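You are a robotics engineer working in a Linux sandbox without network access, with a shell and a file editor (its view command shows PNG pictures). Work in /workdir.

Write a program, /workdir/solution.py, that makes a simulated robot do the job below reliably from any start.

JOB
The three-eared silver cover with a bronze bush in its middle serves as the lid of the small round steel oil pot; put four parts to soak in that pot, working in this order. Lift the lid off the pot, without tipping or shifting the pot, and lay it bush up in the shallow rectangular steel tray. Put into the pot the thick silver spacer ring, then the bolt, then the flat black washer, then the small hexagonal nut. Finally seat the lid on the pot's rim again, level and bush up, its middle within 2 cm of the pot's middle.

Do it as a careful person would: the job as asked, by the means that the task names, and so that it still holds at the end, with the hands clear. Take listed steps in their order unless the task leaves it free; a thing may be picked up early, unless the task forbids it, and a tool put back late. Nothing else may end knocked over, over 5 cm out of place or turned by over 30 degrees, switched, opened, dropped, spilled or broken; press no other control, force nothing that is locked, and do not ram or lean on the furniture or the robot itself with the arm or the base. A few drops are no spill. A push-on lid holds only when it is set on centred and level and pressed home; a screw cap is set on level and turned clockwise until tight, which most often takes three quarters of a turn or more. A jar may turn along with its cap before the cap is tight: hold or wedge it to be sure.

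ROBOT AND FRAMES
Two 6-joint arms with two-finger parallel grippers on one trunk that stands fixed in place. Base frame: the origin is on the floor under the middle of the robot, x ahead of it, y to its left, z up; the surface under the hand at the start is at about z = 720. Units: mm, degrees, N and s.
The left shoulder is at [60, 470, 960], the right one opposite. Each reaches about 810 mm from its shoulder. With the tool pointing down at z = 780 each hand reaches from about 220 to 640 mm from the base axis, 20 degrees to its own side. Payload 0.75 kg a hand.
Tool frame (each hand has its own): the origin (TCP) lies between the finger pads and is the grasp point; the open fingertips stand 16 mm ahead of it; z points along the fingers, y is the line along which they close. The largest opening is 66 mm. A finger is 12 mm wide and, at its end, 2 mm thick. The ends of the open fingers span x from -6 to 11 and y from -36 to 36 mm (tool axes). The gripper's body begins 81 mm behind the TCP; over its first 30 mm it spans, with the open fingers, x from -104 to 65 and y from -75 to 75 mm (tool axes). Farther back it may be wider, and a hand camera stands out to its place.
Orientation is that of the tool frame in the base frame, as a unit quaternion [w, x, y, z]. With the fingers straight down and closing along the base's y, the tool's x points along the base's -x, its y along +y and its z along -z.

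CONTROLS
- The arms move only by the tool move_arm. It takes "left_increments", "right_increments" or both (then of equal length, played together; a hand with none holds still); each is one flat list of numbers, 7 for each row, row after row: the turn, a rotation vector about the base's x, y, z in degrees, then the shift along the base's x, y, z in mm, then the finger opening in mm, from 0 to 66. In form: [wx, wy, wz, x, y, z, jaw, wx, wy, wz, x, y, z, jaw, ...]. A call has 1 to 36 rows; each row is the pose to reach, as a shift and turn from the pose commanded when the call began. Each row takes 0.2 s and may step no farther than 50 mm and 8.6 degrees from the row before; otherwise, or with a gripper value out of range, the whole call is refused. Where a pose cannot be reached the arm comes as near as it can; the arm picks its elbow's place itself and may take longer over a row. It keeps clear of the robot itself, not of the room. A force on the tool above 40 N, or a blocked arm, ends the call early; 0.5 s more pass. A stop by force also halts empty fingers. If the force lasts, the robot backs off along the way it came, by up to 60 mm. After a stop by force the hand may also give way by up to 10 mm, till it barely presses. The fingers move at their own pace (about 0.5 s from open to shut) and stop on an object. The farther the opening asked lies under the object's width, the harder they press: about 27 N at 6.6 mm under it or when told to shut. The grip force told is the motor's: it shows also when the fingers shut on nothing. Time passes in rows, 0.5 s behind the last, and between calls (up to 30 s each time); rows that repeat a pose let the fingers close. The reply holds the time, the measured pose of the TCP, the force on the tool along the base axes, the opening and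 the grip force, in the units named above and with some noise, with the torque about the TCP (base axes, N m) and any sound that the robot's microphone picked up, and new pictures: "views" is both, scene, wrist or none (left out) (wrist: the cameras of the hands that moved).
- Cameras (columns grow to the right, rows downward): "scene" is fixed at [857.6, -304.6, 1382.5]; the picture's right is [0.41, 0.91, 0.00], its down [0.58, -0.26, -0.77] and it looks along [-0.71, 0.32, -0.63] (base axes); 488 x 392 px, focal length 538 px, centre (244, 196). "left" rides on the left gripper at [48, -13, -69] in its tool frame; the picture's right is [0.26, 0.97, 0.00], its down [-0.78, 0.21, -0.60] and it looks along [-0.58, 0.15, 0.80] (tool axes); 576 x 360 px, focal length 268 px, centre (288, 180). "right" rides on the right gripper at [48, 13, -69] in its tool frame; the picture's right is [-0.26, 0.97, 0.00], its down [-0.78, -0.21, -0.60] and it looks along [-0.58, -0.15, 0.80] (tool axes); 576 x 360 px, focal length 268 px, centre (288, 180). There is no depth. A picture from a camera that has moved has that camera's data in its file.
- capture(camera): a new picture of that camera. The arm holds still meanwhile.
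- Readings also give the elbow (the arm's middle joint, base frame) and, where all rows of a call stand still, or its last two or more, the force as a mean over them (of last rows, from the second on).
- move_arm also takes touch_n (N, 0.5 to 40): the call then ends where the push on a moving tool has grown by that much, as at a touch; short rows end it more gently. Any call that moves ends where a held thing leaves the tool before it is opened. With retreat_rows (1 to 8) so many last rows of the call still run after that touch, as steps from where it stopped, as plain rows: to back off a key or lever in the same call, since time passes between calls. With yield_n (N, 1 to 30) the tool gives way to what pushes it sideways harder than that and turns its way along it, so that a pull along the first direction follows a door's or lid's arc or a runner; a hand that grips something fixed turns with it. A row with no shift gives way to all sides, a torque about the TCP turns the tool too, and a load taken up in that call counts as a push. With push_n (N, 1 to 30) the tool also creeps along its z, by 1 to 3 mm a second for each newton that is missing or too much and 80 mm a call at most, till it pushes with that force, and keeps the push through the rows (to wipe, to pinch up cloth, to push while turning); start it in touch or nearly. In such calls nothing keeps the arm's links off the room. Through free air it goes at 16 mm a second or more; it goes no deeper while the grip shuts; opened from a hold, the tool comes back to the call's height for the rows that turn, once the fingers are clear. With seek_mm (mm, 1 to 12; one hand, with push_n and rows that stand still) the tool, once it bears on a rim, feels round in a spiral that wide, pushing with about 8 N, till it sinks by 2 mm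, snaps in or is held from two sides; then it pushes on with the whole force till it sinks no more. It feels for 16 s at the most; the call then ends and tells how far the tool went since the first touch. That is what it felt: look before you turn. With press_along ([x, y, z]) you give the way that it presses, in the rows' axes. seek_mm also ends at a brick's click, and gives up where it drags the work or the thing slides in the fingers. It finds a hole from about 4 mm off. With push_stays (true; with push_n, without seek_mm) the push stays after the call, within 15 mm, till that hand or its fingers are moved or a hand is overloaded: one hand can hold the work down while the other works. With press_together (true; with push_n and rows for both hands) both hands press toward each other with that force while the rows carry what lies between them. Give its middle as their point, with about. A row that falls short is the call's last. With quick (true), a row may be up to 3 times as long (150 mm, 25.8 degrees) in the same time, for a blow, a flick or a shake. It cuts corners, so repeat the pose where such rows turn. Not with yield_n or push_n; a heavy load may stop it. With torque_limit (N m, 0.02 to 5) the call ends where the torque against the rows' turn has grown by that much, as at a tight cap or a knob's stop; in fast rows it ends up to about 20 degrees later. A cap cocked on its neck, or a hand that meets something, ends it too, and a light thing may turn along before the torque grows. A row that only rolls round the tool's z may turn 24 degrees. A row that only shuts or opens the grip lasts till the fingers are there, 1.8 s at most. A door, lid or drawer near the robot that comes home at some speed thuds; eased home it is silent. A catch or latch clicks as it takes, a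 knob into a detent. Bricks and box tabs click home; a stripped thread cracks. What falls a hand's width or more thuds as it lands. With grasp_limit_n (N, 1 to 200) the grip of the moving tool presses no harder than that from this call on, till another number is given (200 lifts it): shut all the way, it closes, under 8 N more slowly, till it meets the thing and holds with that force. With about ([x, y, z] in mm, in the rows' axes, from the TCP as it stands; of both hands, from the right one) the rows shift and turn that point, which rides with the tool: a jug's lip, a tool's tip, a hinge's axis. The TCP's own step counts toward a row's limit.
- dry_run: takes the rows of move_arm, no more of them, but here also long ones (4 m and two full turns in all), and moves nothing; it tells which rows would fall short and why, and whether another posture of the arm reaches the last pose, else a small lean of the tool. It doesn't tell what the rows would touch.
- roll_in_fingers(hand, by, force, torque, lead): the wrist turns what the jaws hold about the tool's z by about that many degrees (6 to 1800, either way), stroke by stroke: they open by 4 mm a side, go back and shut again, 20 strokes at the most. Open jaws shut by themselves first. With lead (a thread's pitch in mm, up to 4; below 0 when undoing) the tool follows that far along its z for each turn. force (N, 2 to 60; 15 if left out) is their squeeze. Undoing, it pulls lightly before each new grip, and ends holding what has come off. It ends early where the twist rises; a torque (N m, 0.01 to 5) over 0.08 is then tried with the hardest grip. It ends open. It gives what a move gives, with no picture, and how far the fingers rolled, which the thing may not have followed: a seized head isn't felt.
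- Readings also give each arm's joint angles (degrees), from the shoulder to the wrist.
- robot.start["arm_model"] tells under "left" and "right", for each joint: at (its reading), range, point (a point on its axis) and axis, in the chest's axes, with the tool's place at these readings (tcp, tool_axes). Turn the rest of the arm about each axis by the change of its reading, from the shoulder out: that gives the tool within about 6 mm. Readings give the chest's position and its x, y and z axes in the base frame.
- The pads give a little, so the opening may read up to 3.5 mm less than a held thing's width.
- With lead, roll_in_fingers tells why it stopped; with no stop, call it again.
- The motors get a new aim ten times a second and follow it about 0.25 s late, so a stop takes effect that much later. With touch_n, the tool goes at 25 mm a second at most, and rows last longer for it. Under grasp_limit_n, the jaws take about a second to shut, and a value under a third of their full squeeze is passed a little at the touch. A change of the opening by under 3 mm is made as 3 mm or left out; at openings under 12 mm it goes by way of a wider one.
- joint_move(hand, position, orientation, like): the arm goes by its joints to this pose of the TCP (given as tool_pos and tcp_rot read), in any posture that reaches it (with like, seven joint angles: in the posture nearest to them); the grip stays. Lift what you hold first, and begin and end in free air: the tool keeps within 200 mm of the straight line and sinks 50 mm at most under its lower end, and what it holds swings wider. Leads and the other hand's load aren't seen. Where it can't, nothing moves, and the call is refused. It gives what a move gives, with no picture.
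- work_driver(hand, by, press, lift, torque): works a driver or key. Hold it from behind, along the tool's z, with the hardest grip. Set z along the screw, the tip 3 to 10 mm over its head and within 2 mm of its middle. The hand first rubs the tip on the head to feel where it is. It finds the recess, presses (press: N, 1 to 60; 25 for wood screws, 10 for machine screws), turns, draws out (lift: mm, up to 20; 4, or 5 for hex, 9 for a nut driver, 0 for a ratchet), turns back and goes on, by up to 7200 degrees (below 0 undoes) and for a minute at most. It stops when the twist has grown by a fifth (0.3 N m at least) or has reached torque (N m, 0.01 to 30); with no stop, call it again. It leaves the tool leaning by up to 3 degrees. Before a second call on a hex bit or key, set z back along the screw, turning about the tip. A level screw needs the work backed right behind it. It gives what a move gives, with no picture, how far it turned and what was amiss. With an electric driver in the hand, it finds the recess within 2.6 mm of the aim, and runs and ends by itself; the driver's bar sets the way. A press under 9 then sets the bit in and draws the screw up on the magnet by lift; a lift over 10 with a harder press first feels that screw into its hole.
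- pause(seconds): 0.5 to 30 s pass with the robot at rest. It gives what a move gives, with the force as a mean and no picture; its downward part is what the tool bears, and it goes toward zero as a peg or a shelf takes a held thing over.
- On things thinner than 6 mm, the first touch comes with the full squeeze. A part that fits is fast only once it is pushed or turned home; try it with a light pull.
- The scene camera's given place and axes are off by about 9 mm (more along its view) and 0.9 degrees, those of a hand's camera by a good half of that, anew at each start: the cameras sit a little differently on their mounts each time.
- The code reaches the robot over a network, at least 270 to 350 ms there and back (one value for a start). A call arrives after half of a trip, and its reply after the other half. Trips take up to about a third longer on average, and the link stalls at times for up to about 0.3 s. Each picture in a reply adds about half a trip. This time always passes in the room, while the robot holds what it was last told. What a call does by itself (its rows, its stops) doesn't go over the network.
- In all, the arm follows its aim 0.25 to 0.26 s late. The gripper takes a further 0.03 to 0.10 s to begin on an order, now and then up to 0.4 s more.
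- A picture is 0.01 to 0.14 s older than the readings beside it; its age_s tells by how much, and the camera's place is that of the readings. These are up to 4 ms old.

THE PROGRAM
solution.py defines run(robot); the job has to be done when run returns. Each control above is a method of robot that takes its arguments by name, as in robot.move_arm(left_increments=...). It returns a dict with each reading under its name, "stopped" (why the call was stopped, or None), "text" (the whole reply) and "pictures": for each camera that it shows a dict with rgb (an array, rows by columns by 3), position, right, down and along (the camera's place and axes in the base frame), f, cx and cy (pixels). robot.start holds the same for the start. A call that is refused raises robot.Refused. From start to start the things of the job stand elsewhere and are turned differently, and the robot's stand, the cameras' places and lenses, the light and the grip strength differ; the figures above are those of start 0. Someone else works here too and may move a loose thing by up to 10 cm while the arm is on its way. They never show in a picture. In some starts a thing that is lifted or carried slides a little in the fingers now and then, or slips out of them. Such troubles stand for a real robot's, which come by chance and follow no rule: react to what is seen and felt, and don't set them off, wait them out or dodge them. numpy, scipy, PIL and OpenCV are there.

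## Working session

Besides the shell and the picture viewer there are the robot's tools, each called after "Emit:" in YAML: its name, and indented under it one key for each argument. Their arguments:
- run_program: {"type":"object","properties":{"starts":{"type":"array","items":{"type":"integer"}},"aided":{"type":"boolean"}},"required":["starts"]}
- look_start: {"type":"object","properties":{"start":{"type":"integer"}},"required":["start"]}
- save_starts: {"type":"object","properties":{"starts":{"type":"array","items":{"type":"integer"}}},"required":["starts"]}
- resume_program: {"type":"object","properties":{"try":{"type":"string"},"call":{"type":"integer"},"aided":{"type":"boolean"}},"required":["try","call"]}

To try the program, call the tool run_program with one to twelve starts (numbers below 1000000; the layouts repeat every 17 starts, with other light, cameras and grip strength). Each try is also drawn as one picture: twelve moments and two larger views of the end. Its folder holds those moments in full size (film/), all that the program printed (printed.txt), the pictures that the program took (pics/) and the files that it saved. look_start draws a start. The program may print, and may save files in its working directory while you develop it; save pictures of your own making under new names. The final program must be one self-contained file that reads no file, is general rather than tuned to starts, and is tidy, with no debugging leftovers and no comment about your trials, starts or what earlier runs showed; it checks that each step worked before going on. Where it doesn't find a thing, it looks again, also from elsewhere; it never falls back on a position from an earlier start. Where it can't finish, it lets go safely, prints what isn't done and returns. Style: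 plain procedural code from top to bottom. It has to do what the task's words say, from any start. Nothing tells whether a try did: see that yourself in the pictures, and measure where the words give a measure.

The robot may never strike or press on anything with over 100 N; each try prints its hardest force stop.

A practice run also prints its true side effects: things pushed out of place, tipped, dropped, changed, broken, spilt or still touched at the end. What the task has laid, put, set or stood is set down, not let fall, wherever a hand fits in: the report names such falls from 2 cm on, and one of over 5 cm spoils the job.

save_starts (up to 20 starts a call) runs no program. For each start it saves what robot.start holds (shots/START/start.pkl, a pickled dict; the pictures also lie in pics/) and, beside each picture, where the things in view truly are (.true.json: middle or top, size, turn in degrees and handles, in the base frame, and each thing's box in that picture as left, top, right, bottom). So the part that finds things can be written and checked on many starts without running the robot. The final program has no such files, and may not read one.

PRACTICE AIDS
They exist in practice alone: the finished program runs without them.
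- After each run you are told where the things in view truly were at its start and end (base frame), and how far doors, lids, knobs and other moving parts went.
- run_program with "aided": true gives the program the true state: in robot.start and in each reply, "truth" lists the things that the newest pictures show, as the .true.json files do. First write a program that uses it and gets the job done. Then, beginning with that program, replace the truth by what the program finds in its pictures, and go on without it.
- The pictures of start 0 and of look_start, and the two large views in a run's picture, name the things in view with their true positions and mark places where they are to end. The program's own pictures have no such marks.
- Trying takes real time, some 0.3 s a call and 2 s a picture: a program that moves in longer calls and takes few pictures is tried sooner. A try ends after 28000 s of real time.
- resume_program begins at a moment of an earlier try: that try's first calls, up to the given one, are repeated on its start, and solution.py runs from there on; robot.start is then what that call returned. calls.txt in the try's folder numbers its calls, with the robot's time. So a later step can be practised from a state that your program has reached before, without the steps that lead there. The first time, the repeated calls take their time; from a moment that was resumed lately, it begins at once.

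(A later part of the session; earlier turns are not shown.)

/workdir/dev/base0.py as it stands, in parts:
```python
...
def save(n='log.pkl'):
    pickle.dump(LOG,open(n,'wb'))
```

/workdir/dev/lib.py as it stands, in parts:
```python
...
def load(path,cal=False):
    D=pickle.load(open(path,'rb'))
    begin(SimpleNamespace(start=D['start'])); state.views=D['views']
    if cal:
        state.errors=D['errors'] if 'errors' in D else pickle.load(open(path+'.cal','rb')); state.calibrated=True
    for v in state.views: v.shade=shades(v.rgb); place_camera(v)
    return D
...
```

View /workdir/dev/pot026_0.png

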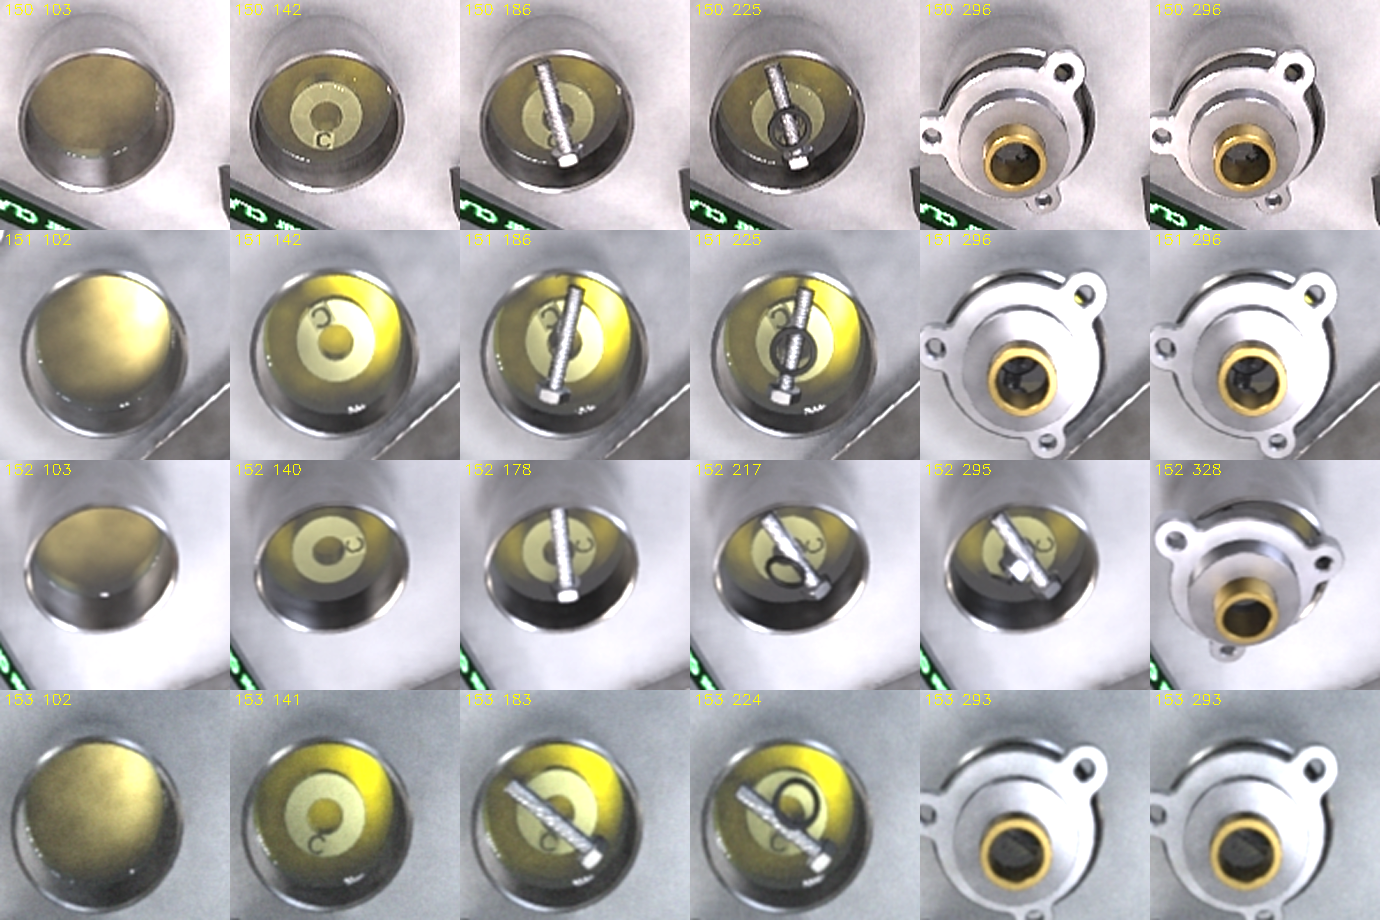

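View /workdir/dev/pot026_1.png

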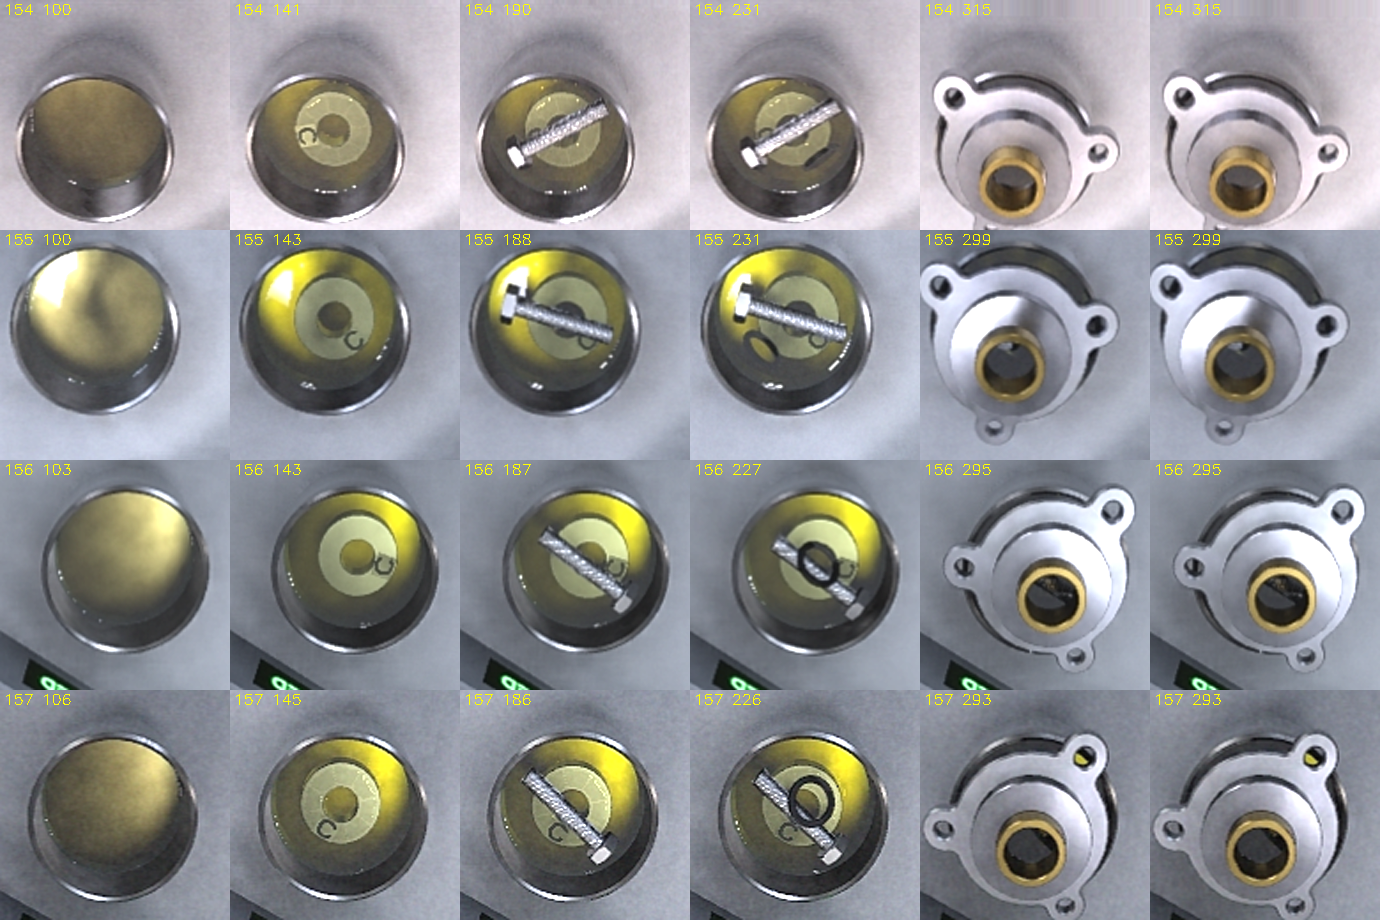

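View /workdir/dev/pot026_2.png

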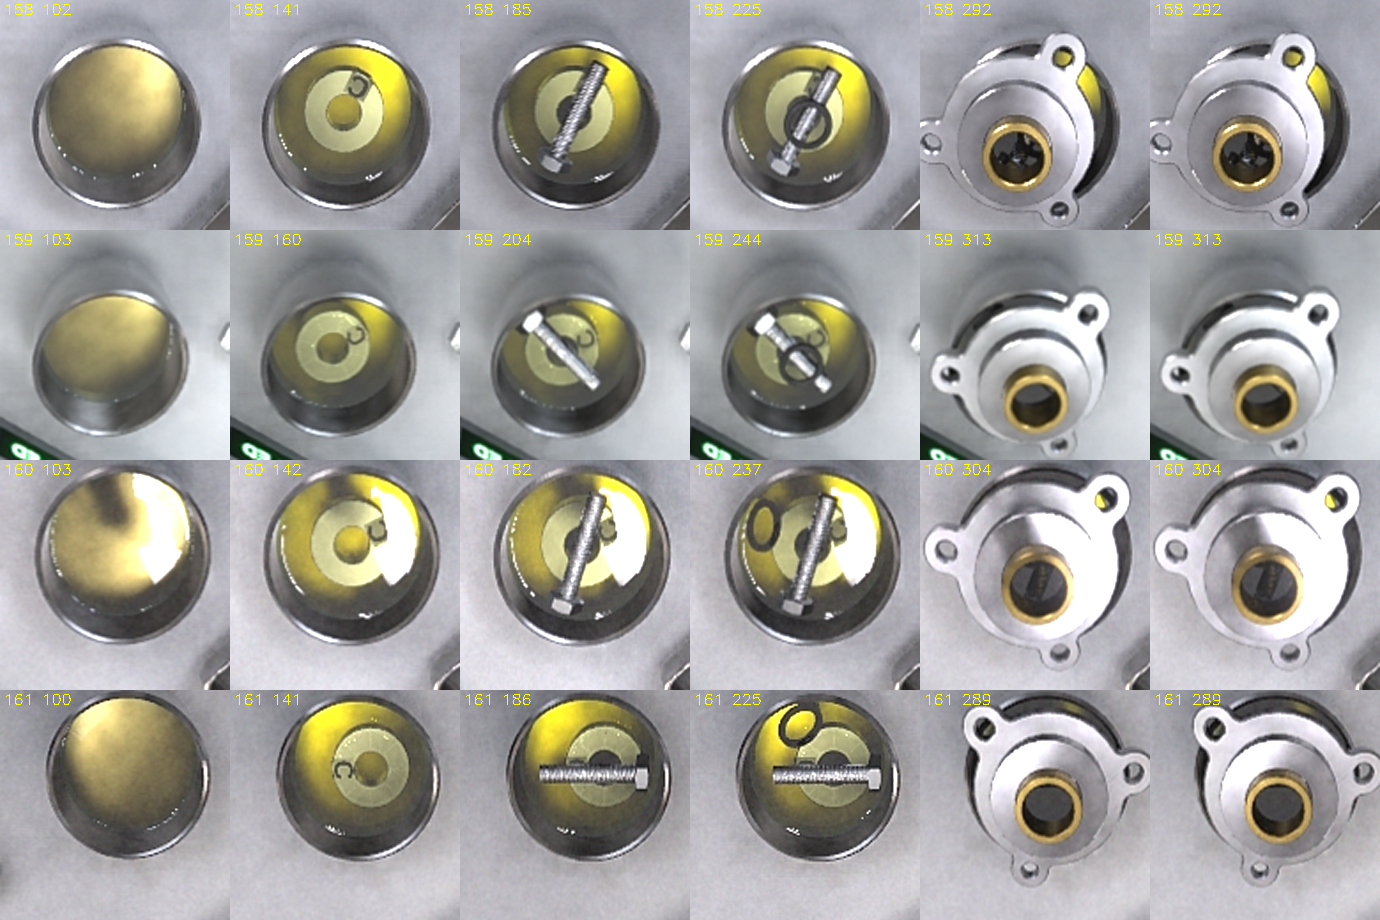

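```bash
cd /workdir && cat > dev/potcheck2.py <<'EOF'
import glob, json, numpy as np, cv2
from PIL import Image
pots={150:(450,-22),151:(350,0),152:(545,-21),153:(400,-40),154:(402,0),155:(347,0),156:(400,-36),157:(400,-86),158:(400,-50),159:(400,-25),160:(328,0),161:(334,50)}
trays={150:(383,197),151:(347,146),152:(620,227),153:(313,227),154:(328,231),155:(287,180),156:(318,213),157:(288,150),158:(413,115),159:(312,297),160:(261,190),161:(274,230)}
def crop(f,p,size,s):
    c=json.load(open(f)); v=np.array(p,float)-c['position']
    u=c['cx']+c['f']*(v@c['right'])/(v@c['along']); w=c['cy']+c['f']*(v@c['down'])/(v@c['along'])
    im=np.array(Image.open(f[:-5]+'.png').convert('RGB'))
    t=cv2.convertScaleAbs(cv2.resize(cv2.getRectSubPix(im,(size,size),(float(u),float(w))),(250,250),interpolation=cv2.INTER_CUBIC),alpha=1.35)
    cv2.putText(t,f'{s} {f.split("/")[-1][:3]}',(3,14),0,0.5,(255,255,0),1); return t
A=[];B=[]
for s,(x,y) in pots.items():
    fs=sorted(f for f in glob.glob(f'runs/026_start{s}/pics/*.json') if 'scene' not in f and 'true' not in f)[22:]
    pos=np.array([json.load(open(f))['position'] for f in fs])
    cnt=[(np.linalg.norm(pos-p,axis=1)<14).sum() for p in pos]
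    i0=min([i for i in range(len(fs)) if cnt[i]>=5],key=lambda i:np.hypot(pos[i,0]-x,pos[i,1]-y))
    ids=[i for i in range(len(fs)) if np.linalg.norm(pos[i]-pos[i0])<14]
    A.append(crop(fs[ids[-2]],(x,y,750),120,s))
    B.append(crop(fs[min(i for i in range(len(fs)) if cnt[i]>=5)-3],(*trays[s],730),300,s))
g=lambda T:np.vstack([np.hstack(T[:6]),np.hstack(T[6:])])
Image.fromarray(np.vstack([g(A),g(B)])).save('dev/pot026_n.png')
EOF
python3 dev/potcheck2.py
for s in 151 152 154 159 160; do echo "$s: $(ls runs/026_start$s/pics/*.png | xargs -n1 basename | tail -n +24 | sed 's/.png//;s/_right/r/;s/_left/l/' | tr '\n' ' ')"; done
```

```text
151: 066l 069l 079r 081l 093l 096l 098l 102r 104r 110r 112r 121r 137r 140r 142r 144r 150r 152r 164r 181r 183r 186r 188r 193r 195r 205r 220r 223r 225r 227r 234l 236l 245l 262r 264r 270l 272l 282r 284l 296r 298r 301r 
152: 066l 068l 079r 082l 094l 096l 099l 103r 105r 111r 113r 122r 135r 138r 140r 142r 148r 150r 160r 173r 176r 178r 180r 185r 188r 198r 213r 215r 217r 219r 225r 227r 237r 253r 255r 258l 261l 263l 269r 272r 281r 295r 297r 304l 306l 315r 317l 328r 330r 333r 
154: 065l 067l 077r 080l 093l 095l 098l 100l 102l 109r 111r 121r 137l 139l 141l 143l 150r 152r 167r 185l 188l 190l 192l 199r 201r 211r 227l 229l 231l 233l 240r 245r 247r 250r 256l 258l 268l 283l 285l 290l 292l 302r 304l 315l 317l 319l 
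159: 065l 067l 078r 081l 094l 096l 099l 103r 105r 111r 113r 119r 121r 123r 129r 131r 140r 155r 158r 160r 162r 168r 170r 181r 199r 201r 204r 206r 211r 213r 224r 239r 241r 244r 246r 253l 255l 263l 278r 280r 287l 289l 300r 302l 313r 315r 317r 
160: 065l 068l 079r 082l 094l 096l 099l 103r 105r 111r 113r 122r 137r 139r 142r 144r 150r 152r 161r 177r 180r 182r 184r 189r 192r 197r 199r 202r 207r 209r 218r 233r 235r 237r 240r 245r 247r 256r 270r 272r 278l 280l 290r 292l 304r 306r 309r 
```

View /workdir/dev/pot026_n.png

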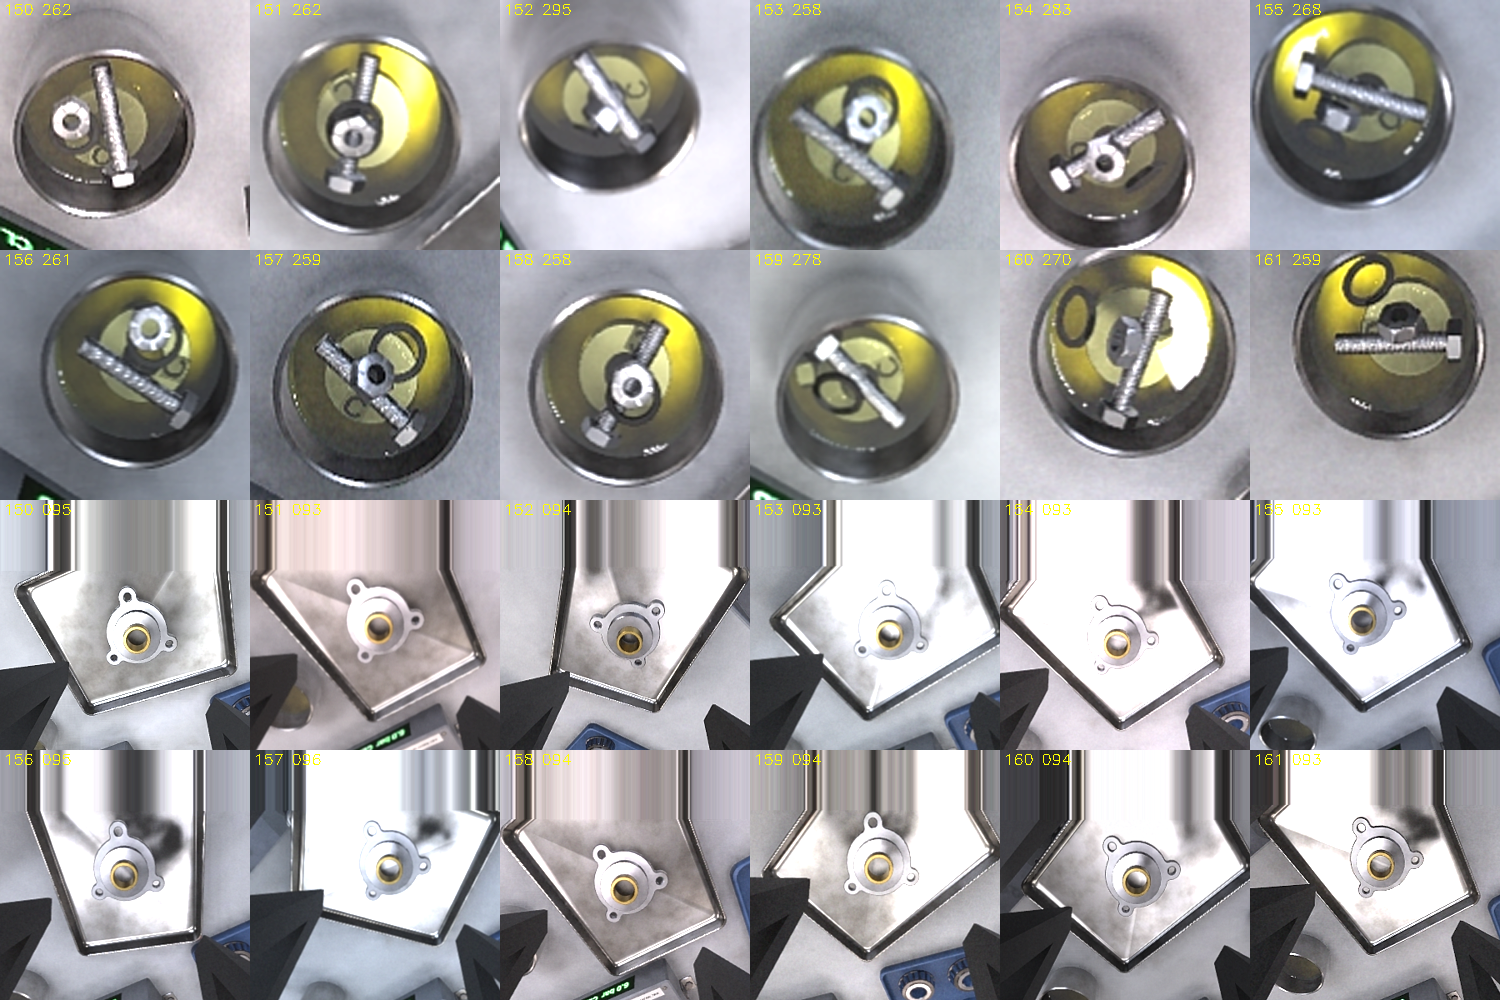

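```bash
cd /workdir && python3 - <<'EOF'
import numpy as np, cv2
from PIL import Image
sets={152:['225_right','227_right','237_right','258_left'],154:['240_right','245_right','256_left','258_left'],159:['111_right','113_right','119_right','131_right'],160:['189_right','192_right','197_right','209_right']}
rows=[]
for s,ns in sets.items():
    r=[]
    for n in ns:
        im=np.array(Image.open(f'runs/026_start{s}/pics/{n}.png').convert('RGB'))
        im=cv2.resize(im,(448,280),interpolation=cv2.INTER_AREA); cv2.putText(im,f'{s} {n}',(3,14),0,0.5,(255,255,0),1); r.append(im)
    rows.append(np.hstack(r))
Image.fromarray(np.vstack(rows)).save('dev/retry026.png')
EOF
sed -n 188,225p runs/026_start152/calls.txt | tr '\n' '|'; echo; sed -n 86,104p runs/026_start159/calls.txt | tr '\n' '|'; echo;  sed -n 156,174p runs/026_start160/calls.txt | tr '\n' '|'
```

```text
188 407.6 s move_arm|189 407.9 s capture|190 410.6 s move_arm|191 410.9 s capture|192 413.1 s move_arm|193 414.7 s move_arm|194 416.3 s move_arm|195 417.7 s move_arm|196 418.8 s move_arm|197 420.4 s move_arm|198 422.2 s move_arm|199 427.4 s move_arm|200 427.7 s capture|201 430.2 s move_arm|202 431.7 s move_arm|203 433.1 s move_arm|204 434.9 s move_arm|205 439.6 s move_arm|206 443.4 s move_arm|207 444.8 s move_arm|208 446.2 s move_arm|209 447.6 s move_arm|210 449.3 s move_arm|211 450.3 s move_arm|212 452.4 s move_arm|213 455.2 s move_arm|214 460.5 s move_arm|215 460.8 s capture|216 464.1 s move_arm|217 464.4 s capture|218 469.1 s move_arm|219 473.5 s move_arm|220 473.8 s capture|221 477.2 s move_arm|222 477.5 s capture|223 481.1 s move_arm|224 481.5 s capture|225 490.3 s move_arm|
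86 218.9 s move_arm|87 219.2 s capture|88 221.8 s move_arm|89 222.1 s capture|90 223.2 s move_arm|91 224.7 s move_arm|92 227.4 s move_arm|93 231.1 s move_arm|94 231.4 s capture|95 234.8 s move_arm|96 235.0 s capture|97 239.8 s move_arm|98 240.1 s capture|99 241.8 s dry_run|100 242.1 s dry_run|101 247.5 s move_arm|102 249.7 s move_arm|103 250.0 s capture|104 252.3 s move_arm|
156 353.7 s capture|157 356.2 s move_arm|158 356.5 s capture|159 357.8 s move_arm|160 359.3 s move_arm|161 362.1 s move_arm|162 365.6 s move_arm|163 366.0 s capture|164 369.6 s move_arm|165 370.0 s capture|166 375.9 s move_arm|167 376.2 s capture|168 377.9 s dry_run|169 378.3 s dry_run|170 382.9 s move_arm|171 385.2 s move_arm|172 385.5 s capture|173 387.9 s move_arm|174 388.3 s capture|
```

View /workdir/dev/retry026.png

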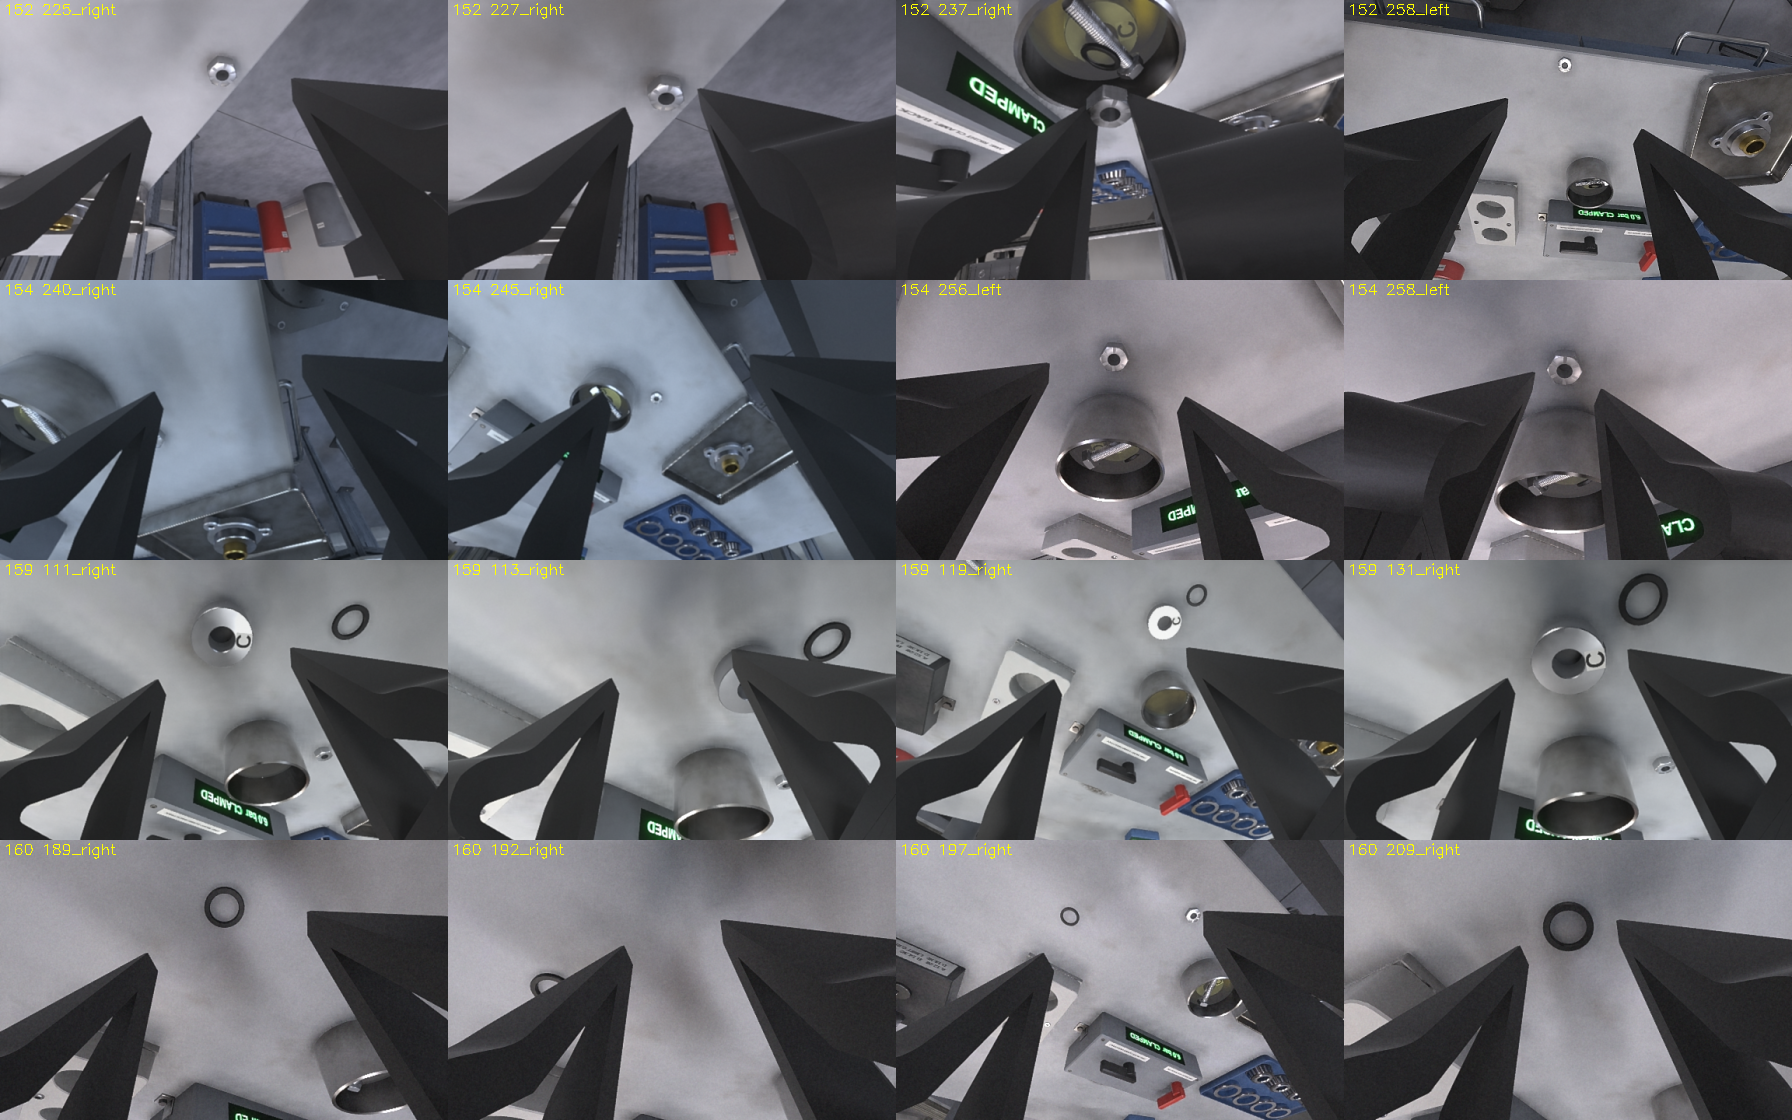

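```bash
cd /workdir && cmp solution.py good_v4.py && echo same
```

```text
same
```

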